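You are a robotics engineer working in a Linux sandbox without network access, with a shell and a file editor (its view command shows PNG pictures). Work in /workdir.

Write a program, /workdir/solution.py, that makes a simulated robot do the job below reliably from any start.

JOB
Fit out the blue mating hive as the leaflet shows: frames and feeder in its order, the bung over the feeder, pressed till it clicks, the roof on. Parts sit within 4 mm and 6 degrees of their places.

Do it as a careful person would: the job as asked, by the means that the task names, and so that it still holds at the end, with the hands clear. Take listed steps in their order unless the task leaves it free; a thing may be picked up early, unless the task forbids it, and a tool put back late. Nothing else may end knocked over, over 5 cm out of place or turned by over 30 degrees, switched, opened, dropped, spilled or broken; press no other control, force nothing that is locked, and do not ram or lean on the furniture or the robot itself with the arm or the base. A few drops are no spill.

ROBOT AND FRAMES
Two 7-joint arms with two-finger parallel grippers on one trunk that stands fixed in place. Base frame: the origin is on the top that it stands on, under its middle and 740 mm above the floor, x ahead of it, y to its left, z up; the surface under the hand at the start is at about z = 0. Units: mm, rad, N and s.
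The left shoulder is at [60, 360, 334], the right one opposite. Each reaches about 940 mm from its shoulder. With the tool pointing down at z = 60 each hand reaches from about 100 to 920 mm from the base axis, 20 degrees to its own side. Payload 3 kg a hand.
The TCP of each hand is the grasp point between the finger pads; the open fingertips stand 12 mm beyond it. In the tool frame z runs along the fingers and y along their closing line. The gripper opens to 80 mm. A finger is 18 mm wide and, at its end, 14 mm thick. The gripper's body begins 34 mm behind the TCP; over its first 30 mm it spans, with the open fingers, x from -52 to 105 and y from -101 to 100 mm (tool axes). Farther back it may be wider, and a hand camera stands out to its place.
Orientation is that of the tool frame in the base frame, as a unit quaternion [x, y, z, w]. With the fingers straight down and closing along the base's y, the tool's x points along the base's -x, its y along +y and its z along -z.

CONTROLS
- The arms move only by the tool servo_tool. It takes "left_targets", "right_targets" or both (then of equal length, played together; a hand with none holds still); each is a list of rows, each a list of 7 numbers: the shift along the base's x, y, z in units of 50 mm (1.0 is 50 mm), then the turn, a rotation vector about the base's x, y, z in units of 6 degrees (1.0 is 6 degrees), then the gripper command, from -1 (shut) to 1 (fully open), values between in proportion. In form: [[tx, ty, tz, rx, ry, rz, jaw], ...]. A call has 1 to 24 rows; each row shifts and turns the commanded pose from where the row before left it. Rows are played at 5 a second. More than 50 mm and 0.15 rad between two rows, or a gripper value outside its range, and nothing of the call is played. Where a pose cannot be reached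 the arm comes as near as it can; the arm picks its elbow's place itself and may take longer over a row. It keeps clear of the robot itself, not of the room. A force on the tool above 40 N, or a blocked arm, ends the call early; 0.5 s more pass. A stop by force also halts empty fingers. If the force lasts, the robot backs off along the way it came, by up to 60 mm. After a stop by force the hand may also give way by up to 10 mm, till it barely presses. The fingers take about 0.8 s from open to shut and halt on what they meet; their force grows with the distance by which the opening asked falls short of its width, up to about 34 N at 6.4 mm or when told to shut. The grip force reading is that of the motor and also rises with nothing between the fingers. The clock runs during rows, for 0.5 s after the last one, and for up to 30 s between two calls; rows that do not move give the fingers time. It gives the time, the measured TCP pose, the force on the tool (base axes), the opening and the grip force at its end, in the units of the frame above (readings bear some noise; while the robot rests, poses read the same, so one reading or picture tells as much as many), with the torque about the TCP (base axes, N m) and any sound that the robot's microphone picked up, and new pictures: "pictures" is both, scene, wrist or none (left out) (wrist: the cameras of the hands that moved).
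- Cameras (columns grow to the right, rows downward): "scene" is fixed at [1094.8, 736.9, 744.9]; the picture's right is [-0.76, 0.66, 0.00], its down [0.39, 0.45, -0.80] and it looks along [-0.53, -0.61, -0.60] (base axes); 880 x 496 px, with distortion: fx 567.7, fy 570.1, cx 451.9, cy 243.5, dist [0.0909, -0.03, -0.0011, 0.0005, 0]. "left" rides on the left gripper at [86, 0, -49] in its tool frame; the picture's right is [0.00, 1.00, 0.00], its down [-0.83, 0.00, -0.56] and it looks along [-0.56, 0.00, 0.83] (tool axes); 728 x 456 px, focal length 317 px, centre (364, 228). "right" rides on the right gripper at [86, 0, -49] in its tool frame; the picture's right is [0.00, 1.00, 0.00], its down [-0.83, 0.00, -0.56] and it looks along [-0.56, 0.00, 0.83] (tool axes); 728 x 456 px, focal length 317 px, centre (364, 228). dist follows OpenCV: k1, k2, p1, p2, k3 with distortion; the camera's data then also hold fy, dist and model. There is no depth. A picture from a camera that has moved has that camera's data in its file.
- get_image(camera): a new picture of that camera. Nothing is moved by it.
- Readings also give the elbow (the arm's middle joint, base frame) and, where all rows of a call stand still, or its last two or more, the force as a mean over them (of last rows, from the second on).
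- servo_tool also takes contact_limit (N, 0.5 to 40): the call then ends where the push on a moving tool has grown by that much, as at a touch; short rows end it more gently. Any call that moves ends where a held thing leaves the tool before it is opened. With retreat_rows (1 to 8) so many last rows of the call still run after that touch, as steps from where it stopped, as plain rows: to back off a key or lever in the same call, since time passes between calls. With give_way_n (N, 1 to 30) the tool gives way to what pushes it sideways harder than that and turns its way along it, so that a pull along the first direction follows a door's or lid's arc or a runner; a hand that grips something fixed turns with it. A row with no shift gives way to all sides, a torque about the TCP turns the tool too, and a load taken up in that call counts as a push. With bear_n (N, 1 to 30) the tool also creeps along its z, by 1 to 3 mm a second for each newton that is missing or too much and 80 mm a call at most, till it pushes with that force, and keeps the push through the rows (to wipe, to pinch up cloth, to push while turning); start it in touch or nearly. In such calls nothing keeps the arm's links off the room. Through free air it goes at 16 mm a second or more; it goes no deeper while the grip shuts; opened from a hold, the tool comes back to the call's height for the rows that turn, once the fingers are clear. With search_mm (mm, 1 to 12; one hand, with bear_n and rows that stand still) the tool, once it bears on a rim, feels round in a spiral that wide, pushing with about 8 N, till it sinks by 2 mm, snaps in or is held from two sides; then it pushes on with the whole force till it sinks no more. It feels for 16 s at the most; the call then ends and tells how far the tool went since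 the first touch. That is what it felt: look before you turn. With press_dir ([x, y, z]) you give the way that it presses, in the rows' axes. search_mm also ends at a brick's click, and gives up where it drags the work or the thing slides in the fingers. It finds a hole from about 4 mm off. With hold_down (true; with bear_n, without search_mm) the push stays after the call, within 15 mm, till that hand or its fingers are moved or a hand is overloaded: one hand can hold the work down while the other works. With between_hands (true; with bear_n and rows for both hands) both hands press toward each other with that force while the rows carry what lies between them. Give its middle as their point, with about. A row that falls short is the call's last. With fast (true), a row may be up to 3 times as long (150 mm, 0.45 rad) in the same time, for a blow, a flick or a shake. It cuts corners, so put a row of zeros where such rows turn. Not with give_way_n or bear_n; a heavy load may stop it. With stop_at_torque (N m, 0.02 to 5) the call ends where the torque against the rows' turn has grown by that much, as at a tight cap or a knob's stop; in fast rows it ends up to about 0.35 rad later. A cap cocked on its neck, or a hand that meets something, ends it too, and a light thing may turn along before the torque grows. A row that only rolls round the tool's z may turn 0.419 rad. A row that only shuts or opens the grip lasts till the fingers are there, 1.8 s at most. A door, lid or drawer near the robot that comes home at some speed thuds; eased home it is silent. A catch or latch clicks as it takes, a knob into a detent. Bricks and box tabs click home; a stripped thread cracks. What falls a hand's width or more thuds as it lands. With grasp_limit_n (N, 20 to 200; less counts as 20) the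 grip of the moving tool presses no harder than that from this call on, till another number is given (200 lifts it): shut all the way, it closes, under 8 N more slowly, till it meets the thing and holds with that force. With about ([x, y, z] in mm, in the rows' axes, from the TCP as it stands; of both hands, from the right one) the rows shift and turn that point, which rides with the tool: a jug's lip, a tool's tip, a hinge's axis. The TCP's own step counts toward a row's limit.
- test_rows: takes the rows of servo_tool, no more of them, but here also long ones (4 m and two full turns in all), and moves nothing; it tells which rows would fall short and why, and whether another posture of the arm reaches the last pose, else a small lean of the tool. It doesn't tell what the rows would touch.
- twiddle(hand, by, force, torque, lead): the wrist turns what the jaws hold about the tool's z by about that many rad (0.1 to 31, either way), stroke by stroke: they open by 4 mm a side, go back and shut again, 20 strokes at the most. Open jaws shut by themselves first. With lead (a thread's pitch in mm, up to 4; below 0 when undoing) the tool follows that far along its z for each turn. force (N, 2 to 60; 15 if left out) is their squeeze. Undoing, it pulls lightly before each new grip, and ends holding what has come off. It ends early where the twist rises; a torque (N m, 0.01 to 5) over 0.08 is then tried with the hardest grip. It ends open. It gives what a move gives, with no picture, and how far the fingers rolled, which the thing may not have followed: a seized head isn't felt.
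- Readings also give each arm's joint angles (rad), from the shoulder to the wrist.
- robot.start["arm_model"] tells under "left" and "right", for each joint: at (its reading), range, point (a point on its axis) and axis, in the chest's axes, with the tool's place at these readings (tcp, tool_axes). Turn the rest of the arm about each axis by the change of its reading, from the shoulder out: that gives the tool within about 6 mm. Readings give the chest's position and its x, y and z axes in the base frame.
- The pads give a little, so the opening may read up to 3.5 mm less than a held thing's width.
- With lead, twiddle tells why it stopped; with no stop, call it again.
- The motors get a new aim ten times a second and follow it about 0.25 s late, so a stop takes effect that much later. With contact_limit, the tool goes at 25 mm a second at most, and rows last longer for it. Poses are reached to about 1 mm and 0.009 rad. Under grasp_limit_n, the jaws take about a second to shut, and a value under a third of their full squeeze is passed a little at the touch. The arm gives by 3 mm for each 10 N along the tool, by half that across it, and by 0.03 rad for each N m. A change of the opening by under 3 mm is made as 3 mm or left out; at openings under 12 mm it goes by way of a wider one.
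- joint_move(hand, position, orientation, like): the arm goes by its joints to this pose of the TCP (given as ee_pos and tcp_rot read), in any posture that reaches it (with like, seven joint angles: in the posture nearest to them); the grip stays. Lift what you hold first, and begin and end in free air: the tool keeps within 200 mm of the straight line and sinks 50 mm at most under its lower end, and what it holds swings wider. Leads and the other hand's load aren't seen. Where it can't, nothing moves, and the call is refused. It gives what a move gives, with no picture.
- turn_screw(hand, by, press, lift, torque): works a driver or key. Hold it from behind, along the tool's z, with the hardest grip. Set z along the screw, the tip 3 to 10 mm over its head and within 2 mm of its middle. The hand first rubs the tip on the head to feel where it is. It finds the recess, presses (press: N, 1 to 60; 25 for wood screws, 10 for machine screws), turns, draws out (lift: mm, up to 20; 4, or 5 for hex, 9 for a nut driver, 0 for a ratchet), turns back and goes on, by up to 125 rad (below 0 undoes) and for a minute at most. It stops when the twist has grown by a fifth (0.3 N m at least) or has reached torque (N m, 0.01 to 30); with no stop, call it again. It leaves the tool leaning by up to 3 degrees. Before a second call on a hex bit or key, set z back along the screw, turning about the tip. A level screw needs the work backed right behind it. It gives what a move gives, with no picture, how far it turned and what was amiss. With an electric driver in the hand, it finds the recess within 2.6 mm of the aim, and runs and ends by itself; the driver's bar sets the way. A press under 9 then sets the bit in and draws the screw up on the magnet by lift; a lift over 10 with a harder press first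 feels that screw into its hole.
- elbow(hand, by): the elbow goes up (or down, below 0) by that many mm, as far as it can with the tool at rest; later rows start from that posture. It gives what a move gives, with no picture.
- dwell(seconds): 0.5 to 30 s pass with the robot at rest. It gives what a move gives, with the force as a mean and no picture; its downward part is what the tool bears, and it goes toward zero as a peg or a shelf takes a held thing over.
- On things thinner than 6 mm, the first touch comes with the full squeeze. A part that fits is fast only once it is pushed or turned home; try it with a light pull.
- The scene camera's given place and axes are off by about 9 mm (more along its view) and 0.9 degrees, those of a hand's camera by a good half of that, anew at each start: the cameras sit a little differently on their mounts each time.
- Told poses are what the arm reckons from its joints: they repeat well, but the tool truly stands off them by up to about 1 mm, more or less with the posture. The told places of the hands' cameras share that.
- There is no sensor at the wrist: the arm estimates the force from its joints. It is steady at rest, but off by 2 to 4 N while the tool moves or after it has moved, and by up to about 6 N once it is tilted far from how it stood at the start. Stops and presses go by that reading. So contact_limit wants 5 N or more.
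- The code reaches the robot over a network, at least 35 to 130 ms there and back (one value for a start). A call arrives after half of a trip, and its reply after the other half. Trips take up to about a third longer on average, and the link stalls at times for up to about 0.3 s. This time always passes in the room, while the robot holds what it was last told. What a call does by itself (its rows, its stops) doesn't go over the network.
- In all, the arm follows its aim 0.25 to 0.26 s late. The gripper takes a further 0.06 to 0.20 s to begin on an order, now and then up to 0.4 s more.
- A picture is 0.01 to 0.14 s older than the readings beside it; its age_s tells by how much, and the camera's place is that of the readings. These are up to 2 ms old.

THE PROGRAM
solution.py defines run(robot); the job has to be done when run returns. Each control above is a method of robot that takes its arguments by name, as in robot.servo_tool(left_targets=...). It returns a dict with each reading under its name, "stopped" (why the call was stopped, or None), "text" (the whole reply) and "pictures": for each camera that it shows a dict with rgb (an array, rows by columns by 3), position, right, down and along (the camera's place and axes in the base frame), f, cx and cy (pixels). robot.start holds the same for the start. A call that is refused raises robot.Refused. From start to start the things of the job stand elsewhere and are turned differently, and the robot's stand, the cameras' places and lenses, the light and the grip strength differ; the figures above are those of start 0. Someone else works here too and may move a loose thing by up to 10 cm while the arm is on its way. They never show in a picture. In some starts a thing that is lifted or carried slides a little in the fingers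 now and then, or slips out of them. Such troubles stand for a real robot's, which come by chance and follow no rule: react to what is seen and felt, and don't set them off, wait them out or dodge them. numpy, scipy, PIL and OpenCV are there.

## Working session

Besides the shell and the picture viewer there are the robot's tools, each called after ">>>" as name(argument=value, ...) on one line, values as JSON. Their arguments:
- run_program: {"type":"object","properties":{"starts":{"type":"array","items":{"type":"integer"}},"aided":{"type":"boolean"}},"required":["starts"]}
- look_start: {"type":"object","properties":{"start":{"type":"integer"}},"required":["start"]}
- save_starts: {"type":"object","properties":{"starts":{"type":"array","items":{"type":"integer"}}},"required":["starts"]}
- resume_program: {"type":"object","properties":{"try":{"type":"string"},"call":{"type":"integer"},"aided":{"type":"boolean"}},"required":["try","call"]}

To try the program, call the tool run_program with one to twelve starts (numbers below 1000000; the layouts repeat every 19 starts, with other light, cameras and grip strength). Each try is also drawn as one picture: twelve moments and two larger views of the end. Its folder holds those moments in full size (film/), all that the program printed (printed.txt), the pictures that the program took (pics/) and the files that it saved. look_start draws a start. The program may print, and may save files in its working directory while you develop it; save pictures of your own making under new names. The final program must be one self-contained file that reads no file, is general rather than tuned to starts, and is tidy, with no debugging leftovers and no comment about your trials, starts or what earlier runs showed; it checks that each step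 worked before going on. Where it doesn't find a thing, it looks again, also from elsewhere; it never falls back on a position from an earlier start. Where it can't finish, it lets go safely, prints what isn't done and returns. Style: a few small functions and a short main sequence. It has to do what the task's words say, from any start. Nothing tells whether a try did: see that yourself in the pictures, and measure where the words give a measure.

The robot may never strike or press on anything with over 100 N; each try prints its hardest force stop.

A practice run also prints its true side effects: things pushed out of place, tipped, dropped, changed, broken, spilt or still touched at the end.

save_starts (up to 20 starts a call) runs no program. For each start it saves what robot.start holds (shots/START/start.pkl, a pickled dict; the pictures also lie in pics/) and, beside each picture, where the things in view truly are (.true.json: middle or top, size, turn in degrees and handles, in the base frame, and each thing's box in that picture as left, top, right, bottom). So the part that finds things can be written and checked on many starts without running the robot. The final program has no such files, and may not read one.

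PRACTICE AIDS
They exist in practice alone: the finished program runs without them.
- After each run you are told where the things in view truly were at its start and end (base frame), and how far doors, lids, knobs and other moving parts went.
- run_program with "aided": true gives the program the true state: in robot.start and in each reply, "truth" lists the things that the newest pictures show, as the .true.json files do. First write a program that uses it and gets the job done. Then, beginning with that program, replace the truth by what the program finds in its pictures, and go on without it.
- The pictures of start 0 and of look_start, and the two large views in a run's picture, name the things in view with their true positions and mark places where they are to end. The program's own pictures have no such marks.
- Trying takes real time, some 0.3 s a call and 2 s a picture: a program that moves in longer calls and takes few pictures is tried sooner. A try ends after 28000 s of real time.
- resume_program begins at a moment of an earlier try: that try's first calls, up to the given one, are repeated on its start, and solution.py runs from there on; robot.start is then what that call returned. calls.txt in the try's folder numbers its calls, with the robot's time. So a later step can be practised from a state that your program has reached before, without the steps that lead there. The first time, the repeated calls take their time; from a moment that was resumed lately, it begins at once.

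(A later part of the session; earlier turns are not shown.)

```bash
cd /workdir; ls; wc -l src/*.py dev/*.py; cat src/s1_geom.py src/s2_parts.py
```

```text
dev
pics
runs
shots
solution.py
src
start0
v
   160 src/s1_geom.py
   142 src/s2_parts.py
   219 src/s3_see.py
   109 src/s4_arm.py
   400 src/s5_job.py
    46 dev/armx.py
    14 dev/build.py
    47 dev/calib_sift.py
   107 dev/dims.py
   116 dev/dv.py
    43 dev/e1.py
    23 dev/e2.py
    29 dev/e3.py
    30 dev/e4.py
    67 dev/hook.py
    43 dev/lib0.py
    27 dev/meas.py
   135 dev/mock.py
   120 dev/p1_geom.py
   112 dev/p3_fit.py
     9 dev/sheet.py
  1998 total
"""Fits out the mating hive: floor slide, entrance block, frames, crown board, queen cage, bung, roof.

Things are found by fitting models of their edges to the hand cameras' pictures. A held part is lined
up with its place in one picture that shows both. Poses are 4 x 4 matrices; units are mm and degrees.
"""
from dataclasses import dataclass
from functools import cache
from itertools import chain, product

import cv2
import numpy as np
from scipy.spatial import ConvexHull
from scipy.spatial.transform import Rotation

inv = np.linalg.inv
norm = np.linalg.norm


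class Setback(Exception):
    """A step did not work."""


# ---------------------------------------------------------------- poses

def pose(x=0., y=0., z=0., yaw=0., pitch=0., roll=0.):
    T = np.eye(4)
    T[:3, :3] = Rotation.from_euler('ZYX', [yaw, pitch, roll], degrees=True).as_matrix()
    T[:3, 3] = x, y, z
    return T


def twist(step):
    """The pose for a shift and a rotation vector."""
    T = np.eye(4)
    T[:3, :3] = cv2.Rodrigues(np.radians(step[3:]))[0]
    T[:3, 3] = step[:3]
    return T


def step_between(A, B):
    """The shift and the rotation vector, in the base's axes, that lead from pose A to pose B."""
    turn = Rotation.from_matrix(B[:3, :3] @ A[:3, :3].T)
    return np.r_[B[:3, 3] - A[:3, 3], turn.as_rotvec(degrees=True)]


def close(A, B, distance, angle):
    step = step_between(A, B)
    return norm(step[:3]) <= distance and norm(step[3:]) <= angle


def apply(T, points):
    return np.asarray(points, float) @ T[:3, :3].T + T[:3, 3]


def heading(T):
    return np.degrees(np.arctan2(T[1, 0], T[0, 0]))


def wrap(angle):
    return (angle + 180) % 360 - 180


def raised(T, height):
    return pose(z=height) @ T


DOWN = pose(pitch=180)


def tool(x, y, z, yaw=0., lean=0., roll=0.):
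    """A tool pose. At yaw 0 the camera is on the robot's side; a lean above 0 lifts the camera."""
    return pose(x, y, z, yaw, lean, roll) @ DOWN


def tool_angles(T):
    return Rotation.from_matrix((T @ DOWN)[:3, :3]).as_euler('ZYX', degrees=True)


# ---------------------------------------------------------------- shapes

XY, XZ, YZ = (0, 1, 2), (0, 2, 1), (1, 2, 0)


def prism(outline, low, high, axes=XY):
    corners = np.zeros((2, len(outline), 3))
    corners[:, :, axes[:2]] = outline
    corners[:, :, axes[2]] = [[low], [high]]
    return corners


def rectangle(x0, x1, y0, y1):
    return [(x0, y0), (x1, y0), (x1, y1), (x0, y1)]


def circle(x, radius):
    return [(x + radius * np.cos(a), radius * np.sin(a)) for a in np.arange(24) * np.pi / 12]


def tongue(half, length, cut_x, cut_y):
    """Outline of a plate whose leading corners are cut off."""
    right = [(half, 0), (half, length - cut_y), (half - cut_x, length)]
    return right + [(-x, y) for x, y in right[::-1]]


def box(x0, x1, y0, y1, z0, z1):
    return prism(rectangle(x0, x1, y0, y1), z0, z1)


def loop(outline, level, axes=XY):
    ring = prism(outline, level, level, axes)[0]
    return list(zip(ring, np.roll(ring, -1, 0)))


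class Shape:
    """Convex solids, whose edges count where they form the outline, and lines that count on a face.

    Cores are solids that have no edges to look for.
    """

    def __init__(self, solids, lines=(), colour=None, spacing=4., cores=()):
        self.colour = colour
        bodies = [s.reshape(-1, 3) for s in [*solids, *cores]]
        self.corners = np.concatenate(bodies)
        self.radius = norm(self.corners[:, :2], axis=1).max()
        self.planes = [np.unique(ConvexHull(b).equations.round(6), axis=0) for b in bodies]
        edges = [(a, b, True) for a, b in lines]
        for low, high in solids:
            for starts, ends in ((low, np.roll(low, -1, 0)), (high, np.roll(high, -1, 0)), (low, high)):
                edges += [(a, b, False) for a, b in zip(starts, ends)]
        samples = []
        for a, b, marked in edges:
            a, way = np.array(a, float), np.subtract(b, a)
            count = max(1, int(norm(way) / spacing))
            samples += [(a + way * (k + .5) / count, way / norm(way), marked) for k in range(count)]
        self.points, self.tangents, self.marked = map(np.array, zip(*samples))

    def entry(self, T, eye, targets):
        """How far along each ray from eye (0) to its target (1) the shape begins; inf for a miss."""
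        back = inv(T)
        eye = apply(back, eye)
        rays = apply(back, targets) - eye
        first = np.full(len(rays), np.inf)
        for planes in self.planes:
            slope = planes[:, :3] @ rays.T + 1e-12
            cross = -(planes[:, :3] @ eye + planes[:, 3])[:, None] / slope
            enter = np.where(slope < 0, cross, 0).max(0)
            leave = np.where(slope > 0, cross, np.inf).min(0)
            first = np.minimum(first, np.where(enter < leave, enter, np.inf))
        return first

    def tops(self, points):
        """The height of the shape over these points; -inf beside it."""
        return 1e6 * (1 - self.entry(np.eye(4), [0, 0, 1e6], points * [1, 1, 0]))

    def gap(self, T, points):
        """The least distance, up to 30, of the points from the shape and from the room beneath it."""
        local = apply(inv(T), points)
        near = (local < self.corners.max(0) + 30).all(1) & (local[:, :2] > self.corners.min(0)[:2] - 30).all(1)
        sides = [p[p[:, 2] > -.5] for p in self.planes]
        return min((p[:, :3] @ local[near].T + p[:, 3:]).max(0).min(initial=30) for p in sides)


def hive_shape():
    walls = [box(-134, 134, -78, -69.3, 12, 157), box(-134, 134, 69.3, 78, 12, 157),
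             box(-134, -124.8, -78, 78, 12, 157), box(124.8, 134, -78, 78, 12, 157)]
    lining = [box(-134, 134, -78, -58, 12, 138), box(-134, 134, 58, 78, 12, 138), box(-134, 134, -78, 78, 12, 20),
              box(-134, -118, -78, 78, 12, 150), box(118, 134, -78, 78, 12, 150)]
    rim = loop(rectangle(-134, 134, -78, 78), 157) + loop(rectangle(-124.8, 124.8, -69.3, 69.3), 157)
    notches = [((x + side, 58 * end, 149.5), (x + side, 67.5 * end, 149.5))
               for x, side, end in product(range(-90, 91, 36), (-9.5, 9.5), (-1, 1))]
    landing = rectangle(28.4, 112, -95.5, -78)
    front = (loop(rectangle(-76.2, 76.2, 20.2, 29.5), -78, XZ) + loop(rectangle(34.6, 105.8, 44, 61.6), -78, XZ)[1:]
             + loop(landing, 38) + loop(landing, 44))
    return Shape(walls + [prism(landing, 38, 44)], rim + notches + front, 'blue', 4, lining)


def frame_shape(colour, thickness):
    return Shape([box(-9, 9, -67, 67, -10, 0)], loop(rectangle(-9, 9, -67, 67), 0), colour, 3,
                 [box(-thickness / 2, thickness / 2, -53, 53, -94, -10)])


def crown_shape():
    lines = (loop(rectangle(-42.8, -29.2, -17.2, 17.2), 8) + loop(circle(90, 12.7), 8)
             + loop(rectangle(11.3, 25.8, -34, 34), 28) + loop(rectangle(-124, 124, -68.5, 68.5), 8))
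    return Shape([box(-124, 124, -68.5, 68.5, 0, 8), box(11.3, 25.8, -34, 34, 8, 28)], lines, 'wood')


def roof_shape():
    gable = [(-92, 22), (92, 22), (92, 24), (0, 57), (-92, 24)]
    lines = (loop(rectangle(-60, 60, -7.7, 7.7), 78) + [((-146, 0, 57), (146, 0, 57))]
             + loop(gable, -146, YZ)[2:4] + loop(gable, 146, YZ)[2:4] + loop(rectangle(-146, 146, -92, 92), 24)[::2])
    return Shape([prism(gable, -146, 146, YZ), box(-60, 60, -7.7, 7.7, 54, 78), box(-140, 140, -86, 86, 0, 22)],
                 lines, 'metal')


SLIDE = Shape([prism(tongue(75.5, 130, 3.4, 8), 0, 7.2), box(-40, 40, -5, 0, 0, 13), box(-6, 6, -46, -5, 0, 21.5)],
              colour='white', spacing=3)
BLOCK = Shape([prism(tongue(34.7, 19, 2, 3), 0, 16), box(-39, 39, -4, 0, 7, 20), box(-6, 6, -30, -4, 0, 18)],
              colour='red', spacing=2)
CAGE = Shape([box(-6.5, 6.5, -17, 17, 0, 52.5), box(-11, 11, -22, 22, 52.5, 55.4), box(-6.2, 6.2, -16, 16, 55.4, 72)],
             colour='orange', spacing=2)
BUNG = Shape([prism(circle(0, 17), 8, 21)], colour='brown', spacing=2, cores=[prism(circle(0, 12.5), 0, 22)])
STAND = Shape([box(5, 75, -24, 24, 18, 66), box(-80, 80, -28, 28, 10, 18)],
              loop(rectangle(5, 75, -24, 24), 66) + loop(rectangle(-80, 80, -28, 28), 18), 'wood', 3)
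RACK_BAY = Shape([box(-24, 24, -73, -54, -116, -6), box(-24, 24, 54, 73, -116, -6)])

FINGER = Shape([box(-11, 11, -2, 17, -14, 14), prism([(3, -14), (17, -14), (33, -45), (3, -45)], -13, 13, YZ)])
HAND = Shape([box(-32, 32, -101, 101, -105, -34), box(-11, 11, -101, 101, -105, -34), box(-52, -30, -18, 18, -80, -42),
              box(70, 105, -15, 15, -85, -48), box(30, 70, -15, 15, -85, -60), box(-55, 55, -55, 55, -230, -105)],
             spacing=9)
FINGERTIP = Shape([box(-9, 9, 0, 14, -3, 12), box(-12, 12, 0, 29, -34, -22)], spacing=6)


# ---------------------------------------------------------------- things

@dataclass(eq=False)
class Thing:
    """Something on the table. Its pose T follows its parent, which is an arm, another thing or none."""
    name: str
    shape: Shape
    floor: float            # the height of its origin when it stands on its mat
    turn: int               # the turn after which it looks the same
    local = None
    parent = None

    @property
    def T(self):
        return self.local if self.parent is None else self.parent.T @ self.local

    def put(self, T, parent=None):
        self.parent, self.local = parent, T if parent is None else inv(parent.T) @ T


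@dataclass(eq=False)
class Part(Thing):
    """A thing that is taken by a handle and fitted into its host."""
    tips: tuple             # where the fingertips go
    width: float            # of the handle
    opening: float          # of the fingers on their way to the handle
    host: Thing = None
    seat: np.ndarray = None
    depth: float = 0        # how far it goes into the host
    stops: tuple = ()       # two distances from the seat at which it is lined up
    way: tuple = (0, 0, 1)  # the way out of the host
    yaws: tuple = (90, -90)
    lean: float = None      # the only lean at which a hand can bring it to its seat
    short: float = 0        # the last of its way, which the fingertips push
    cants: tuple = (0,)     # sideways tilts of the hand that it follows when it is gripped
    home: np.ndarray = None

    def hold(self, yaw, lean):
        """The pose of the tool on the handle, in the part's axes."""
        length = 12 * np.cos(np.radians(lean)) + 9 * abs(np.sin(np.radians(lean)))
        return raised(tool(*self.tips, yaw, lean), length)

    def holds(self):
        return list(product(self.yaws, (0, 15, -15)))

    def seats(self):
        return [self.seat @ pose(yaw=yaw) for yaw in range(0, 360, max(self.turn, 60))]

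    def outside(self, seat, distance):
        """Its pose at a distance before a seat."""
        return self.host.T @ pose(*np.multiply(self.way, distance)) @ seat

    def distance(self, seat):
        """How far it still has to go into its host."""
        return (apply(inv(self.host.T), self.T[:3, 3]) - seat[:3, 3]) @ self.way


class Kit:
    """The hive and its parts, as the leaflet shows them."""

    def __init__(self):
        hive = self.hive = Part('hive body', hive_shape(), 0, 180, (0, 68, 116), 20, 50, yaws=(0, 180))
        self.slide = Part('floor slide', SLIDE, 10, 360, (0, -35, 2.5), 12, 32, hive, pose(0, -78, 21.3),
                          130, (162, 139), (0, -1, 0), lean=-20, short=5)
        self.block = Part('entrance block', BLOCK, 10, 360, (0, -21, 2.5), 12, 32, hive, pose(70.2, -78, 44.8),
                          19, (48, 27), (0, -1, 0), lean=-28, short=11)
        self.frames = [Part('frame feeder' if colour == 'green' else f'{colour} frame',
                            frame_shape(colour, 24 if colour == 'green' else 16), 116, 180, (0, 0, -8), 18, 27,
                            hive, pose(36 * k - 90, 0, 150), 8, (125, 24), cants=(0, 5, -5, 9, -9, 12, -12))
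                       for k, colour in enumerate(('yellow', 'brown', 'brown', 'yellow', 'yellow', 'green'))]
        self.crown = Part('crown board', crown_shape(), 10, 360, (18.5, 0, 11), 14.5, 36, hive, pose(z=150),
                          7, (100, 18))
        self.cage = Part('queen cage', CAGE, 11, 180, (0, 0, 58), 12.4, 32, self.crown, pose(-36, 0, -44.5),
                         52.5, (90, 62))
        self.bung = Part('bung', BUNG, 21, 1, (0, 0, 10.5), 34, 52, self.crown, pose(90), 8, (50, 20),
                         yaws=range(0, 360, 30))
        self.roof = Part('roof', roof_shape(), 11, 180, (0, 0, 60), 15.5, 36, hive, pose(z=147), 12, (60, 25),
                         yaws=(0, 180))
        self.parts = [self.slide, self.block, *self.frames, self.crown, self.cage, self.bung, self.roof]
        self.stand = Thing('stand', STAND, 0, 360)
        self.things = [hive, *self.parts, self.stand]

    def placed(self, *but):
        """Shape and pose of all things whose place is known."""
        return [(t.shape, t.T) for t in self.things if t.local is not None and t not in but]

    def room(self, points, *but):
        """How far the points keep from all things."""
        return min([30] + [shape.gap(T, points) for shape, T in self.placed(*but)])
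```

```bash
cd /workdir; cat src/s3_see.py src/s4_arm.py
```

```text
# ---------------------------------------------------------------- seeing

# The ranges of log(red / green), log(blue / green) and log(green).
COLOURS = {'blue': [(-.7, .08), (-.22, .7), (2, 6)], 'white': [(-.04, .2), (-.32, .05), (4.9, 6)],
           'red': [(.72, 2), (-.5, 0), (2, 6)], 'orange': [(.56, 1.5), (-2, -.55), (3, 6)],
           'yellow': [(0, .28), (-1.6, -.55), (4.6, 6)], 'green': [(-1.5, -.25), (-1.6, -.35), (2, 6)],
           'brown': [(.28, .65), (-.54, -.05), (2, 4.5)], 'wood': [(.28, .62), (-1, -.48), (3.5, 6)],
           'metal': [(-.1, .27), (-.44, .1), (2, 6)]}


def likeness(rgb, colour):
    """0 to 1 for each pixel: how well it suits the named colour."""
    r, g, b = np.moveaxis(np.log(rgb + 6), -1, 0)
    fits = [np.clip(1 + np.minimum(value - low, high - value) / fade, 0, 1)
            for value, (low, high), fade in zip((r - g, b - g, g), COLOURS[colour], (.08, .12, .3))]
    return fits[0] * fits[1] * fits[2]


class View:
    """One picture of a hand camera, with the poses of the tool and of the camera (eye)."""

    def __init__(self, picture, tool_pose, mount, opening):
        self.rgb = picture['rgb'].astype(np.float32)
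        self.focus, self.centre = picture['f'], np.array([picture['cx'], picture['cy']]) - .5
        self.tool, self.eye = tool_pose, tool_pose @ mount
        self.fingers = [(FINGER, tool_pose @ pose(yaw=turn) @ pose(y=opening / 2)) for turn in (0, 180)]

    def project(self, points, eye):
        local = apply(inv(eye), points)
        return local[..., :2] / np.maximum(local[..., 2:], 1) * self.focus + self.centre

    def inside(self, pixels):
        return ((pixels > 4) & (pixels < np.array(self.rgb.shape[1::-1]) - 5)).all(-1)

    def sample(self, pixels):
        pixels = pixels.astype(np.float32)
        return cv2.remap(self.rgb, pixels[..., 0], pixels[..., 1], cv2.INTER_LINEAR, None, cv2.BORDER_REPLICATE)

    def shows(self, points, eye, blockers):
        """Which of the points are in the picture and hidden by nothing."""
        shown = self.inside(self.project(points, eye)) & ((points - eye[:3, 3]) @ eye[:3, 2] > 20)
        limit = 1 - .8 / norm(points - eye[:3, 3], axis=1)
        for shape, T in [*blockers, *self.fingers]:
            shown[shown] = shape.entry(T, eye[:3, 3], points[shown]) > limit[shown]
        return shown


def visible_edges(view, eye, shape, T, blockers):
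    """The shape's edge points that this view should show: index, pixel, outward normal, on the outline."""
    points = apply(T, shape.points)
    index = np.flatnonzero(view.shows(points, eye, [(shape, T), *blockers]))
    points = points[index]
    pixels = view.project(points, eye)
    along = view.project(points + shape.tangents[index] @ T[:3, :3].T, eye) - pixels
    grain = norm(points - eye[:3, 3], axis=1) / view.focus
    normals = along @ [[0, 1], [-1, 0]] / (norm(along, axis=1, keepdims=True) + 1e-9)
    aside = normals @ eye[:3, :2].T * .7 * grain[:, None]
    before, behind = [np.isfinite(shape.entry(T, eye[:3, 3], points + s * aside)) for s in (1, -1)]
    normals[before] *= -1
    outline = before != behind
    use = np.where(shape.marked[index], before & behind, outline) & (norm(along, axis=1) * grain > .25)
    return index[use], pixels[use], normals[use], outline[use]


def match_edges(view, eye, shape, T, blockers, reach):
    """Pairs model edge points with picture edges up to reach pixels off; also counts those looked for."""
    index, pixels, normals, outline = visible_edges(view, eye, shape, T, blockers)
    if not len(index):
        return index, pixels, normals, 0
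    offsets = np.arange(-2 * reach - 8, 2 * reach + 9) / 2
    across = pixels[:, None] + offsets[:, None] * normals[:, None]
    along = (normals @ [[0, 1], [-1, 0]])[:, None]
    profile = sum(view.sample(across + s * along) for s in (-1.5, 0, 1.5)) / 3
    change = norm(profile[:, 4:] - profile[:, :-4], axis=2)
    before, step, after = change[:, 3:-5], change[:, 4:-4], change[:, 5:-3]
    contrast = step / (norm(profile[:, 6:-6], axis=2) + 60)
    suits = likeness(profile, shape.colour)
    border = np.where(outline[:, None], suits[:, 1:-11] * (1 - suits[:, 11:-1]), 0)
    score = np.sqrt(contrast) * (.25 + border) * np.exp(-(offsets[6:-6] / reach) ** 2)
    score *= (step >= before) & (step > after) & (contrast > .035)
    pick = np.arange(len(index)), score.argmax(1)
    bend = np.minimum(before[pick] - 2 * step[pick] + after[pick], -1e-6)
    shift = offsets[6:-6][pick[1]] + .25 * (before[pick] - after[pick]) / bend
    found = score[pick] > 0
    return index[found], (pixels + shift[:, None] * normals)[found], normals[found], len(index)


def solve(residuals, sigma, start, softness):
    """Robust least squares for parameters that have a zero-mean prior of the given spread."""
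    x = start.copy()
    r = residuals(x)
    J = np.array([(residuals(x + 1e-3 * e) - r) / 1e-3 for e in np.eye(len(x))]).T
    for _ in range(5):
        weighted = J.T / (1 + (r / softness) ** 2) ** 2 / (2 * softness) ** 2
        x -= np.linalg.solve(weighted @ J + np.diag(sigma ** -2.), weighted @ r + x / sigma ** 2)
        r = residuals(x)
    return x


@dataclass
class Guess:
    """A shape near the pose T, uncertain by sigma along and about the axes of a pivot."""
    shape: Shape
    T: np.ndarray
    sigma: tuple
    pivot: np.ndarray = None
    found: int = 0
    sought: int = 0

    def moved(self, step):
        pivot = self.T if self.pivot is None else self.pivot
        return pivot @ twist(step) @ inv(pivot) @ self.T

    @property
    def support(self):
        return self.found / (self.sought + 5)


def fit(views, guesses, blockers=(), slack=(.01, .01), reaches=(8, 5, 3, 2)):
    """Moves the guesses onto the pictures' edges; returns the shift of the camera, which may be slack."""
    spreads = [np.repeat(slack, 3)] + [np.repeat((.3, .06), 3) / (1 if len(views) > 1 else 100)] * len(views)
    sigma = np.concatenate(spreads + [g.sigma for g in guesses])
    x = np.zeros(len(sigma))

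    def unpack(x):
        shared, *steps = x.reshape(-1, 6)
        return ([v.eye @ twist(shared) @ twist(s) for v, s in zip(views, steps)],
                [g.moved(s) for g, s in zip(guesses, steps[len(views):])])

    def errors(x):
        eyes, poses = unpack(x)
        return [((views[i].project(apply(poses[j], guesses[j].shape.points[index]), eyes[i]) - pixels) * normals).sum(1)
                for (i, j), (index, pixels, normals, _) in matches.items()]

    for reach in reaches:
        eyes, poses = unpack(x)
        placed = [(g.shape, T) for g, T in zip(guesses, poses)]
        matches = {(i, j): match_edges(views[i], eyes[i], *placed[j], [*placed[:j], *placed[j + 1:], *blockers], reach)
                   for i, j in product(range(len(views)), range(len(guesses)))}
        x = solve(lambda x: np.concatenate(errors(x)), sigma, x, reach / 2.5)
    for ((_, j), match), error in zip(matches.items(), errors(x)):
        guesses[j].found += (abs(error) < 1).sum()
        guesses[j].sought += match[3]
    for guess, T in zip(guesses, unpack(x)[1]):
        guess.T = T
    return twist(x[:6])


@cache
def top_probes(shape):
    """Points on the shape's upper edges with their directions, and points on its upper faces."""
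    on_top = (abs(shape.tops(shape.points * .998) - shape.points[:, 2]) < 1) | shape.marked
    edges = np.flatnonzero(on_top & (shape.points[:, 2] > shape.tops(shape.points * 1.002) - 1)
                           & (abs(shape.tangents[:, 2]) < .5))
    edges = edges[::max(1, len(edges) // 70)]
    faces = np.random.default_rng(0).uniform(shape.corners.min(0), shape.corners.max(0), (600, 3))
    faces[:, 2] = shape.tops(faces)
    faces = faces[np.isfinite(faces[:, 2])][:40]
    return shape.points[edges], np.arctan2(shape.tangents[edges, 1], shape.tangents[edges, 0]), faces


def rectified(view, xs, ys, z, colour):
    """Maps of a level plane: how well each cell suits an edge in 12 directions, and the colour."""
    pixels = view.project(np.stack(np.broadcast_arrays(xs[:, None], ys, z), -1), view.eye)
    flat = view.sample(pixels)
    dx, dy = np.gradient(np.log(flat + 25), axis=(0, 1))
    xx, xy, yy = [(a * b).sum(2) for a, b in ((dx, dx), (dx, dy), (dy, dy))]
    shown = view.inside(pixels)
    even, odd = [cv2.blur(m * shown / (xx + yy + .02), (2, 2)) for m in (yy - xx, -2 * xy)]
    maps = [even * np.cos(a) + odd * np.sin(a) for a in np.arange(12) * np.pi / 6]
    return np.float32(maps + [likeness(flat, colour) * shown])


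def search(view, shape, z, area, turn, count):
    """The likeliest poses of an upright shape at height z in an area; it repeats after the given turn."""
    cell = 1.6 + shape.radius / 80
    pad = int(shape.radius / cell) + 2
    xs, ys = [np.arange(low - pad * cell, high + pad * cell, cell) for low, high in area]
    edges, directions, faces = top_probes(shape)
    probes = np.vstack([edges, faces])
    levels, layers = np.unique(((probes[:, 2] - probes[:, 2].max()) / 6).round(), return_inverse=True)
    maps = [rectified(view, xs, ys, z + probes[layers == k, 2].mean(), shape.colour) for k in range(len(levels))]
    rows, columns = len(xs) - 2 * pad, len(ys) - 2 * pad
    best, best_yaw = np.zeros((2, rows, columns), np.float32)
    for yaw in np.arange(0, turn, np.degrees(1.6 * cell / shape.radius)):
        cells = (apply(pose(yaw=yaw), probes)[:, :2] / cell).round().astype(int) + pad
        kinds = np.r_[((np.degrees(directions) + yaw) / 15).round().astype(int) % 12, [12] * len(faces)]
        sums = np.zeros((2, rows, columns), np.float32)
        for layer, kind, (i, j) in zip(layers, kinds, cells):
            sums[kind // 12] += maps[layer][kind, i:i + rows, j:j + columns]
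        score = sums[0] * abs(sums[0]) * (sums[1] + 10)
        best_yaw[score > best] = yaw
        best = np.maximum(best, score)
    peaks = np.argwhere((best == cv2.dilate(best, np.ones((7, 7)))) & (best > .25 * best.max()))
    peaks = peaks[np.argsort(-best[tuple(peaks.T)])[:count]]
    return [pose(xs[i + pad], ys[j + pad], z, best_yaw[i, j]) for i, j in peaks]


def tint(view, shape, T, blockers):
    """How well the upper faces of a shape at T have its colour, as far as they are seen."""
    points = apply(T, top_probes(shape)[2])
    points = points[view.shows(points, view.eye, [(shape, T), *blockers])]
    if not len(points):
        return 0.
    return likeness(view.sample(view.project(points, view.eye)[None]), shape.colour).mean()


def covered_table(views, blockers, area):
    """The points of the table in an area that no view shows as bare wood, as far as they are seen."""
    cells = np.mgrid[slice(*area[0], 3), slice(*area[1], 3), :1][..., 0].transpose(1, 2, 0).astype(float)
    seen, bare = np.zeros((2, *cells.shape[:2]), bool)
    for view in views:
        shown = view.shows(cells.reshape(-1, 3), view.eye, blockers).reshape(seen.shape)
        red, _, blue = np.moveaxis(np.log(view.sample(view.project(cells, view.eye)) + 6), -1, 0)
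        seen |= shown
        bare |= shown & (red - blue > .7 * np.percentile((red - blue)[shown], 75)) if shown.any() else False
    return cells[cv2.morphologyEx(np.uint8(seen & ~bare), cv2.MORPH_OPEN, np.ones((5, 5))) > 0]


# ---------------------------------------------------------------- moving

class Arm:
    """One arm with its camera. All moves start from T, the pose that it last read."""

    def __init__(self, robot, name):
        self.robot, self.name, self.side = robot, name, 1 if name == 'left' else -1
        self.shoulder = np.array([60, 360 * self.side, 334])
        self.jaw, self.load, self.clicked = 1., None, False
        self.read(robot.start)
        picture = robot.start['pictures'][name]
        eye = pose(*picture['position'])
        eye[:3, :3] = Rotation.from_matrix(np.transpose([picture[k] for k in ('right', 'down', 'along')])).as_matrix()
        self.mount = inv(self.T) @ eye

    def read(self, reply):
        self.reply, self.opening = reply, reply[f'{self.name}_gripper_width']
        self.clicked |= any(sound in str(reply.get('heard')) for sound in ('snap', 'click'))
        self.T = pose(*reply[f'{self.name}_ee_pos'])
        self.T[:3, :3] = Rotation.from_quat(reply[f'{self.name}_tcp_rot']).as_matrix()

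    def look(self):
        picture = self.robot.get_image(camera=self.name)['pictures'][self.name]
        return View(picture, self.T, self.mount, self.opening)

    def bearing(self, point):
        return np.degrees(np.arctan2(point[1] - self.shoulder[1], point[0] - self.shoulder[0]))

    def easy_yaw(self, point):
        """The yaw that puts the last joint in the middle of its range."""
        return self.bearing(point) - 45 * self.side

    def ease(self, T):
        """How far a pose lies within the arm's reach (mm) and the wrist's range (degrees)."""
        x, y, z = apply(inv(T), self.shoulder)
        span = np.hypot(np.hypot(x, y) - 88, z + 207)
        return min(708 - span, span - 185, 152 - abs(wrap(tool_angles(T)[0] - self.easy_yaw(T[:3, 3]))))

    def aimed(self, target, distance, yaw, lean):
        """The pose from which the camera looks at a point."""
        T = tool(0, 0, 0, yaw, lean)
        T[:3, 3] = target - apply(T @ self.mount, [0, 0, distance])
        return T

    def line(self, start, goal, step, turn=8.):
        """Poses from start to goal; large turns go the way that the wrist can follow."""
        first, last = tool_angles(start), tool_angles(goal)
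        change = wrap(last[0] - first[0])
        if abs(change) > 15:
            now = self.bearing(self.T[:3, 3]) + self.side * np.degrees(self.reply[f'{self.name}_joint angles'][6])
            easy = self.easy_yaw(goal[:3, 3])
            change = easy + wrap(last[0] - easy) - now - wrap(first[0] - now)
        begin = np.r_[start[:3, 3], first]
        way = np.r_[goal[:3, 3] - start[:3, 3], change, last[1:] - first[1:]]
        count = int(max(norm(way[:3]) / step, abs(way[3:]).sum() / turn)) + 1
        return [tool(*(begin + way * k / count)) for k in range(1, count + 1)]

    def play(self, poses, **options):
        """Goes through the poses; tells whether nothing stopped it."""
        rows = [[*(step_between(A, B) / np.repeat((50, 6), 3)).tolist(), self.jaw]
                for A, B in zip([self.T, *poses], poses)]
        for k in range(0, len(rows), 24):
            self.read(self.robot.servo_tool(**{f'{self.name}_targets': rows[k:k + 24]}, **options))
            if self.load and self.opening < self.load.width - 4:
                part, self.load = self.load, None
                part.put(part.T)
                raise Setback(f'the {part.name} slipped out')
            if self.reply['stopped']:
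                return False
        return True

    def follow(self, poses, **options):
        if not self.play([*poses, poses[-1]], **options) or not close(self.T, poses[-1], 15, 5):
            raise Setback(f'the {self.name} arm was held up')

    def move(self, goal, step=30):
        self.follow(self.line(self.T, goal, step))

    def feel(self, goal, step, force=9):
        """Moves in short steps till the goal or a touch; tells how far it is from the goal."""
        self.play(self.line(self.T, goal, step), contact_limit=force)
        return norm(goal[:3, 3] - self.T[:3, 3])

    def set_opening(self, opening):
        self.jaw = opening / 40 - 1

    def fingers(self, opening):
        self.set_opening(opening)
        self.play([self.T])

    def travel(self, goal, kit):
        """Goes up, across at the least height that clears all things, and down."""
        load = [apply(self.load.local, np.r_[self.load.shape.points, self.load.shape.corners])] if self.load else []
        points = np.vstack([HAND.points, finger_points(self.opening), *load])
        step, turn = (45, 8) if self.load else (70, 14)
        sweep = [self.T, *self.line(self.T, goal, step, turn)]
        for height in range(20, 500, 15):
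            over = [raised(T, max(0, height - T[2, 3])) for T in sweep]
            swept = np.vstack([apply(T, points) for T in over])
            if swept[:, 2].min() > 22 and kit.room(swept, self.load) > 16:
                break
        self.follow([*self.line(self.T, over[0], step), *over, over[-1], *self.line(over[-1], goal, 35)],
                    fast=not self.load)


def finger_points(opening):
    return np.vstack([apply(pose(yaw=turn) @ pose(y=opening / 2), FINGERTIP.points) for turn in (0, 180)])
```

```bash
cd /workdir; cat src/s5_job.py
```

```text
# ---------------------------------------------------------------- finding things

LOOSE = (5, 5, 2, 1, 1, 5)            # spreads of a pose: of a thing that was roughly seen,
STANDING = (8, 8, .2, .05, .05, 3)    # of the hive on the table,
KNOWN = (2, 2, .6, .12, .12, .8)      # of a thing that was seen from near by,
HELD = (1.5, .1, 1, .15, 1, .12)      # and of a part between the fingers, in the tool's axes
NEAR, FAR = (8, 5, 3, 2), (22, 14, 8, 5, 3, 2)


class Bench:
    """Both arms and the kit. One arm works at a time; the other waits at its side."""

    def __init__(self, robot):
        self.arms = [Arm(robot, 'left'), Arm(robot, 'right')]
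        self.kit = Kit()

    def park(self, arm):
        home = tool(320, 600 * arm.side, 430, arm.easy_yaw((320, 600 * arm.side)))
        if not close(arm.T, home, 30, 30):
            arm.travel(home, self.kit)

    def use(self, arm):
        self.park(self.arms[arm is self.arms[0]])
        return arm

    def look_down(self, x, y, distance=380, arm=None):
        """A view of a place on the table from above."""
        arm = arm or self.arms[int(y < -60)]
        poses = [arm.aimed((x, y, 0), distance, yaw, lean) for lean in (30, 15, 0) for yaw in (0, -60 * arm.side)]
        arm.set_opening(80)
        self.use(arm).travel(max(poses, key=lambda T: min(arm.ease(T), 15)), self.kit)
        return arm.look()


def best(marked):
    return max(marked, key=lambda pair: pair[0], default=(0, None))


def rate(kit, view, thing, T, sigma=LOOSE, reaches=(5, 3, 2)):
    """Fits a thing near the pose T; gives a mark from 0 to 1 and the fitted pose."""
    blockers = kit.placed(thing)
    guess = Guess(thing.shape, T, sigma)
    fit([view], [guess], blockers, reaches=reaches)
    taken = any(norm(other[:3, 3] - guess.T[:3, 3]) < 8 and shape.colour == thing.shape.colour
                for shape, other in blockers)
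    return guess.support * (1 + tint(view, thing.shape, guess.T, blockers)) / 2 * (not taken), guess.T


def candidates(kit, view, thing):
    """Poses at which a thing may be in this view."""
    area = (180, 760), (view.eye[1, 3] - 560, view.eye[1, 3] + 560)
    feeder = kit.frames[-1]
    if thing in kit.frames[:-1] and thing.local is None:
        return [feeder.T @ pose(40 * k) for k in range(-5, 6)]
    found = search(view, thing.shape, thing.floor, area, thing.turn, 5)
    if thing is kit.stand:
        for T in search(view, BUNG, kit.bung.floor, area, 1, 3):
            found += search(view, STAND, 0, T[:2, 3:] + (-60, 60), 360, 2)
    if thing is kit.bung:
        found.append(kit.stand.T @ pose(-50, 0, thing.floor))
    return found


def spot(kit, views, thing):
    """The mark and the pose of the best match for a thing; one that is partly hidden counts less."""
    matches = []
    for view in views:
        for mark, T in (rate(kit, view, thing, T) for T in candidates(kit, view, thing)):
            shown = view.shows(apply(T, top_probes(thing.shape)[0]), view.eye, kit.placed(thing)).mean()
            matches.append((mark * min(1, .5 + .6 * shown), T))
    return best(matches)


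def find(bench, thing, views=()):
    """Finds a thing in the given views or from other places; a doubtful match gets a closer look."""
    places = [] if thing.local is None else [thing.T[:2, 3]]
    places += [(x, y, 470) for x in (540, 400) for y in (150, 520, -250)]
    for views in chain([views], ([bench.look_down(*place)] for place in places)):
        mark, T = spot(bench.kit, views, thing)
        if .5 < mark < .74:
            mark, T = spot(bench.kit, [bench.look_down(*T[:2, 3], 360)], thing)
        if mark > .66:
            return thing.put(T)
    raise Setback(f'the {thing.name} is not to be seen')


def refresh(bench, thing, arm=None):
    """Measures a thing that lies flat anew; gives the view."""
    view = bench.look_down(*thing.T[:2, 3], 420, arm)
    flat = pose(*thing.T[:2, 3], thing.floor, heading(thing.T))
    mark, T = best(rate(bench.kit, view, thing, flat, STANDING, reaches) for reaches in (NEAR, FAR))
    if mark > .6:
        thing.put(T)
    else:
        find(bench, thing, [view])
    return view


def calibrate(bench, arm, overview):
    """Measures how the camera truly sits on the hand, from views of the hive from several sides."""
    hive, views = bench.kit.hive, [overview]
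    middle = apply(hive.T, [0, 0, 100])
    for turn, wish in ((90, 0), (0, 25), (-90, -5)):
        poses = [arm.aimed(middle, 320, arm.easy_yaw(middle) + turn * arm.side, lean)
                 for lean in sorted(range(-25, 45, 5), key=lambda lean: abs(lean - wish))]
        bench.use(arm).travel(max(poses, key=lambda T: min(arm.ease(T), 25)), bench.kit)
        views.append(arm.look())
    trials = []
    for turn, depth in product((0, 180), (0, -14, 14)):
        for view in views:
            view.eye = view.tool @ arm.mount @ pose(z=depth)
        guess = Guess(hive.shape, pose(*hive.T[:2, 3], hive.floor, heading(hive.T) + turn), STANDING)
        shift = fit(views, [guess], slack=(8, .6), reaches=(16, 10, 6, 4, 3, 2))
        trials.append((2 * guess.found - guess.sought, guess, arm.mount @ pose(z=depth) @ shift))
    _, guess, arm.mount = best(trials)
    if guess.support < .7:
        raise Setback(f'the {arm.name} camera could not be calibrated')
    hive.put(guess.T)
    overview.eye = overview.tool @ arm.mount


def survey(bench):
    """Calibrates both cameras and finds all things."""
    kit, views = bench.kit, []
    for arm, y in zip(bench.arms[::-1], (-230, 340)):
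        arm.travel(arm.aimed((510, y, 0), 540, 0, 30), kit)
        views.append(arm.look())
    find(bench, kit.hive, views)
    for arm, view in zip(bench.arms[::-1], views):
        calibrate(bench, arm, view)
    for thing in (kit.stand, kit.frames[-1], *kit.parts):
        if thing.local is None:
            find(bench, thing, views)
    for frame in kit.frames:
        kit.things.append(Thing('rack', RACK_BAY, 0, 180))
        kit.things[-1].put(frame.T)


# ---------------------------------------------------------------- taking and putting

def hand_room(kit, part, T):
    """How much room the hand has at this pose; the fingers need less than its body."""
    body, tips = apply(T, HAND.points), apply(T, finger_points(part.opening))
    return min(kit.room(body, part), kit.room(tips, part) + 8, body[:, 2].min() - 10)


def canted(angle):
    """A sideways tilt of the tool about its pads."""
    return pose(z=8) @ pose(roll=angle) @ pose(z=-8)


def plan(bench, part, holds, goals):
    """The best arm, hold, cant and goal for taking a part to one of the goals, each a list of poses; or None."""
    choices = []
    for yaw, lean in holds:
        hold = part.hold(yaw, lean)
        rooms = {cant: hand_room(bench.kit, part, part.T @ hold @ canted(cant)) for cant in part.cants}
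        cant = max(rooms, key=lambda cant: min(rooms[cant], 7) - abs(cant) / 20)
        start = part.T @ hold @ canted(cant)
        for k, goal in enumerate(goals if rooms[cant] > 3 else []):
            room = min(rooms[cant], *(hand_room(bench.kit, part, T @ hold) for T in goal))
            for arm in bench.arms:
                ease = min(arm.ease(T) for T in (start, raised(start, 60), *(T @ hold for T in goal)))
                turning = abs(wrap(heading(goal[0]) - heading(part.T)))
                mark = 2 * min(room, 14) + min(ease, 30) - abs(lean) / 2 - turning / 40 + 5 * (arm.side > 0)
                if room > 3 and ease > 0:
                    choices.append((mark, (arm, hold, canted(cant), k)))
    return best(choices)[1]


def take(bench, part, arm, hold, cant):
    """Looks at the part from close by and takes it; tells False where it has been moved."""
    kit = bench.kit
    arm.set_opening(part.opening)
    bench.use(arm).travel(raised(part.T @ hold @ cant, 60), kit)
    view, expected = arm.look(), part.T
    mark, T = best(rate(kit, view, part, expected, LOOSE, reaches) for reaches in (NEAR, FAR))
    if mark < .55:
        find(bench, part)
        return False
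    part.put(pose(*T[:3, 3], heading(expected)) if part.turn == 1 else T)
    if not close(expected, part.T, 12, 8):
        return False
    grasp = part.T @ hold @ cant
    arm.move(raised(grasp, 35))
    if arm.feel(grasp, 5) > 3:
        arm.move(raised(arm.T, 50))
        raise Setback(f'something is in the way of the {part.name}')
    arm.fingers(0)
    if abs(arm.opening - part.width + .5) > 2.5:
        let_go(arm, part)
        raise Setback(f'the fingers missed the {part.name}')
    arm.load, arm.clicked = part, False
    part.home = part.T if part.home is None else part.home
    part.put(arm.T @ centred(inv(arm.T @ inv(cant)) @ part.T, hold), arm)
    arm.follow([raised(arm.T, 5), *arm.line(raised(arm.T, 10), raised(arm.T @ inv(cant), 24), 15, 6)])
    return True


def centred(grip, hold):
    """The part's pose in the tool's axes once the fingers have shut and squared it."""
    x, _, z, _, tilt, _ = step_between(np.eye(4), grip @ hold)
    return pose(x, 0, z, pitch=tilt) @ inv(hold)


def release(arm, part):
    if arm.load:
        arm.load = None
        part.put(part.T)
    arm.fingers(part.opening if part.opening > 30 else part.width + 5)


def let_go(arm, part):
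    """Opens the fingers and lifts the hand off the part."""
    release(arm, part)
    arm.move(raised(arm.T, 60) @ pose(z=-10))


def set_down(bench, arm, part, goal):
    """Stands the held part at a pose, or on what it meets there."""
    target = goal @ inv(part.local)
    arm.travel(raised(target, 25), bench.kit)
    arm.feel(raised(target, -1), 2.5, 7)
    let_go(arm, part)


def shift(bench, part, goals):
    """Stands a part at one of these poses."""
    for _ in range(3):
        choice = plan(bench, part, part.holds(), [[T] for T in goals])
        if not choice:
            break
        arm, hold, cant, k = choice
        if take(bench, part, arm, hold, cant):
            return set_down(bench, arm, part, goals[k])
    raise Setback(f'the {part.name} cannot be taken')


# ---------------------------------------------------------------- fitting

NUDGES = [(0, 0, 0), (.5, .8, 1), (-.5, -.8, -1), (-1, 1.2, 2), (1, -1.2, -2)]


def line_up(kit, arm, part):
    """Measures the held part and its host in one picture."""
    view = arm.look()
    held, host = Guess(part.shape, part.T, HELD, arm.T), Guess(part.host.shape, part.host.T, KNOWN)
    fit([view], [held, host], kit.placed(part, part.host), slack=(.5, .15), reaches=(12, *NEAR))
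    part.put(held.T, arm)
    part.host.put(host.T, part.host.parent)


def insert(kit, arm, part, seat):
    """Brings the held part to its seat; where it is blocked, it backs off and lines up anew."""
    def target(distance, nudge=(0, 0, 0)):
        aside = part.host.T[:3, :3] @ (nudge * (1 - np.abs(part.way)))
        return pose(*aside) @ part.outside(seat, distance) @ inv(part.local)

    arm.travel(target(part.stops[0]), kit)
    line_up(kit, arm, part)
    for nudge in NUDGES:
        arm.move(target(part.stops[1]), 20)
        line_up(kit, arm, part)
        arm.move(target(part.depth + 3, nudge))
        arm.feel(target(max(part.depth - 8, 1), nudge), 1.5)
        if part.short:
            line_up(kit, arm, part)
        if part.distance(seat) > part.depth - 3:
            continue
        for force in (9, 12):
            if part.distance(seat) > part.short + 1.5:
                arm.feel(target(part.short - .5), 4 if part.depth > 30 else 1.5, force)
        if part.distance(seat) < part.short + (5 if part is kit.bung else 3):
            return
    arm.move(target(part.stops[0]), 20)
    raise Setback(f'the {part.name} is blocked')


def press(arm):
    """Presses the held bung down till it clicks."""
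    arm.play([arm.T] * 8, bear_n=30, press_dir=[0, 0, -1])
    for step in (1, 2):
        if not arm.clicked:
            arm.play(arm.line(arm.T, raised(arm.T, -16), step))
    if not arm.clicked:
        raise Setback('the bung did not click')


def push_home(arm, part, seat):
    """Pushes the end of a part's handle with the shut fingertips."""
    end = part.shape.corners[:, 1].min()
    touch = raised(tool(0, end - 12, 2.5, 90, part.lean), 15)
    release(arm, part)
    arm.move(part.outside(seat, part.short + 8) @ touch)
    arm.fingers(0)
    arm.feel(part.outside(seat, -1) @ touch, 2, 12)
    arm.move(part.outside(seat, 10) @ touch)
    arm.move(raised(arm.T, 60))


def seated(kit, arm, part, seat):
    """Looks whether the part sits in its seat, and notes where it is."""
    view, guesses = arm.look(), []
    for distance in (0, min(part.depth, 12)):
        own, host = Guess(part.shape, part.outside(seat, distance), LOOSE), Guess(part.host.shape, part.host.T, KNOWN)
        fit([view], [own, host], kit.placed(part, part.host))
        guesses.append((own.support, own, host))
    support, own, host = best(guesses)
    part.host.put(host.T, part.host.parent)
    part.put(own.T)
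    leeway = 3 if host.found else 10
    good = support > .5 and abs(part.distance(seat)) < 2.5 and close(own.T, part.outside(seat, 0), leeway, 5)
    if good:
        part.put(part.outside(seat, 0), part.host)
    return good


def clear_front(bench):
    """Makes room for the slide: the hive's front turned outward, the block on the crown board."""
    kit = bench.kit
    hive, block, slide = kit.hive, kit.block, kit.slide
    lane = np.mgrid[-85:86:10, -290:-100:10, 15:16].reshape(3, -1).T
    if abs(wrap(heading(hive.T) - 90)) > 20 or kit.room(apply(hive.T, lane), hive, block, slide) < 0:
        y = hive.T[1, 3]
        views = [bench.look_down(450, y + side, 450) for side in (-150, 120)]
        covered = covered_table(views, kit.placed(), ((270, 540), (y - 290, y + 290)))

        def free(T):
            room = min(kit.room(apply(T, lane), hive, block, slide), kit.room(apply(T, hive.shape.corners), hive))
            return min(room, 3 * hive.shape.gap(T, covered)) - norm(T[:2, 3] - (400, y)) / 100

        shift(bench, hive, [max((pose(x, y + dy, 0, 90) for x in range(370, 421, 10) for dy in range(-120, 121, 4)),
                                key=free)])
        refresh(bench, hive)
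    if block.shape.gap(block.T, apply(hive.T, lane)) < 5:
        shift(bench, block, [kit.crown.T @ pose(x, 0, 8) @ pose(yaw=90 - heading(kit.crown.T)) for x in (-85, 55)])


def install(bench, part):
    """Takes a part to its seat and tells whether it sits there; False also where it was only made ready."""
    kit = bench.kit
    if part is kit.slide:
        clear_front(bench)
    seats = part.seats()
    goals = [[part.outside(seat, d) for d in (part.stops[0], part.short)] for seat in seats]
    choice = plan(bench, part, part.holds() if part.lean is None else [(90, part.lean)], goals)
    if not choice and part.lean is not None:
        spot_before = part.outside(part.seat, part.depth + (25 if part is kit.slide else 110))
        shift(bench, part, [raised(spot_before, part.floor - spot_before[2, 3])])
        return False
    if not choice:
        raise Setback(f'the {part.name} cannot be taken')
    arm, hold, cant, k = choice
    if part is kit.roof:
        refresh(bench, kit.hive, arm)
    if not take(bench, part, arm, hold, cant):
        return False
    insert(kit, arm, part, seats[k])
    if part is kit.bung:
        press(arm)
    if part.short:
        push_home(arm, part, seats[k])
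    else:
        let_go(arm, part)
    return seated(kit, arm, part, seats[k])


def attempt(bench, part):
    """Installs a part; after a setback it looks for the part again and starts anew."""
    for _ in range(3):
        try:
            if install(bench, part):
                return
        except Setback as trouble:
            print(f'Trying again: {trouble}.')
            put_back(bench)
            find(bench, part)
    raise Setback(f'the {part.name} would not go into its place')


def put_back(bench):
    for arm in bench.arms:
        if arm.load:
            set_down(bench, arm, arm.load, arm.load.home)


def run(robot):
    bench = Bench(robot)
    to_do = list(bench.kit.parts)
    try:
        survey(bench)
        while to_do:
            attempt(bench, to_do[0])
            to_do.pop(0)
    except Setback as trouble:
        print(f'Stopped, as {trouble}. Not fitted:', ', '.join(part.name for part in to_do))
    for arm in bench.arms:
        bench.park(arm)
```

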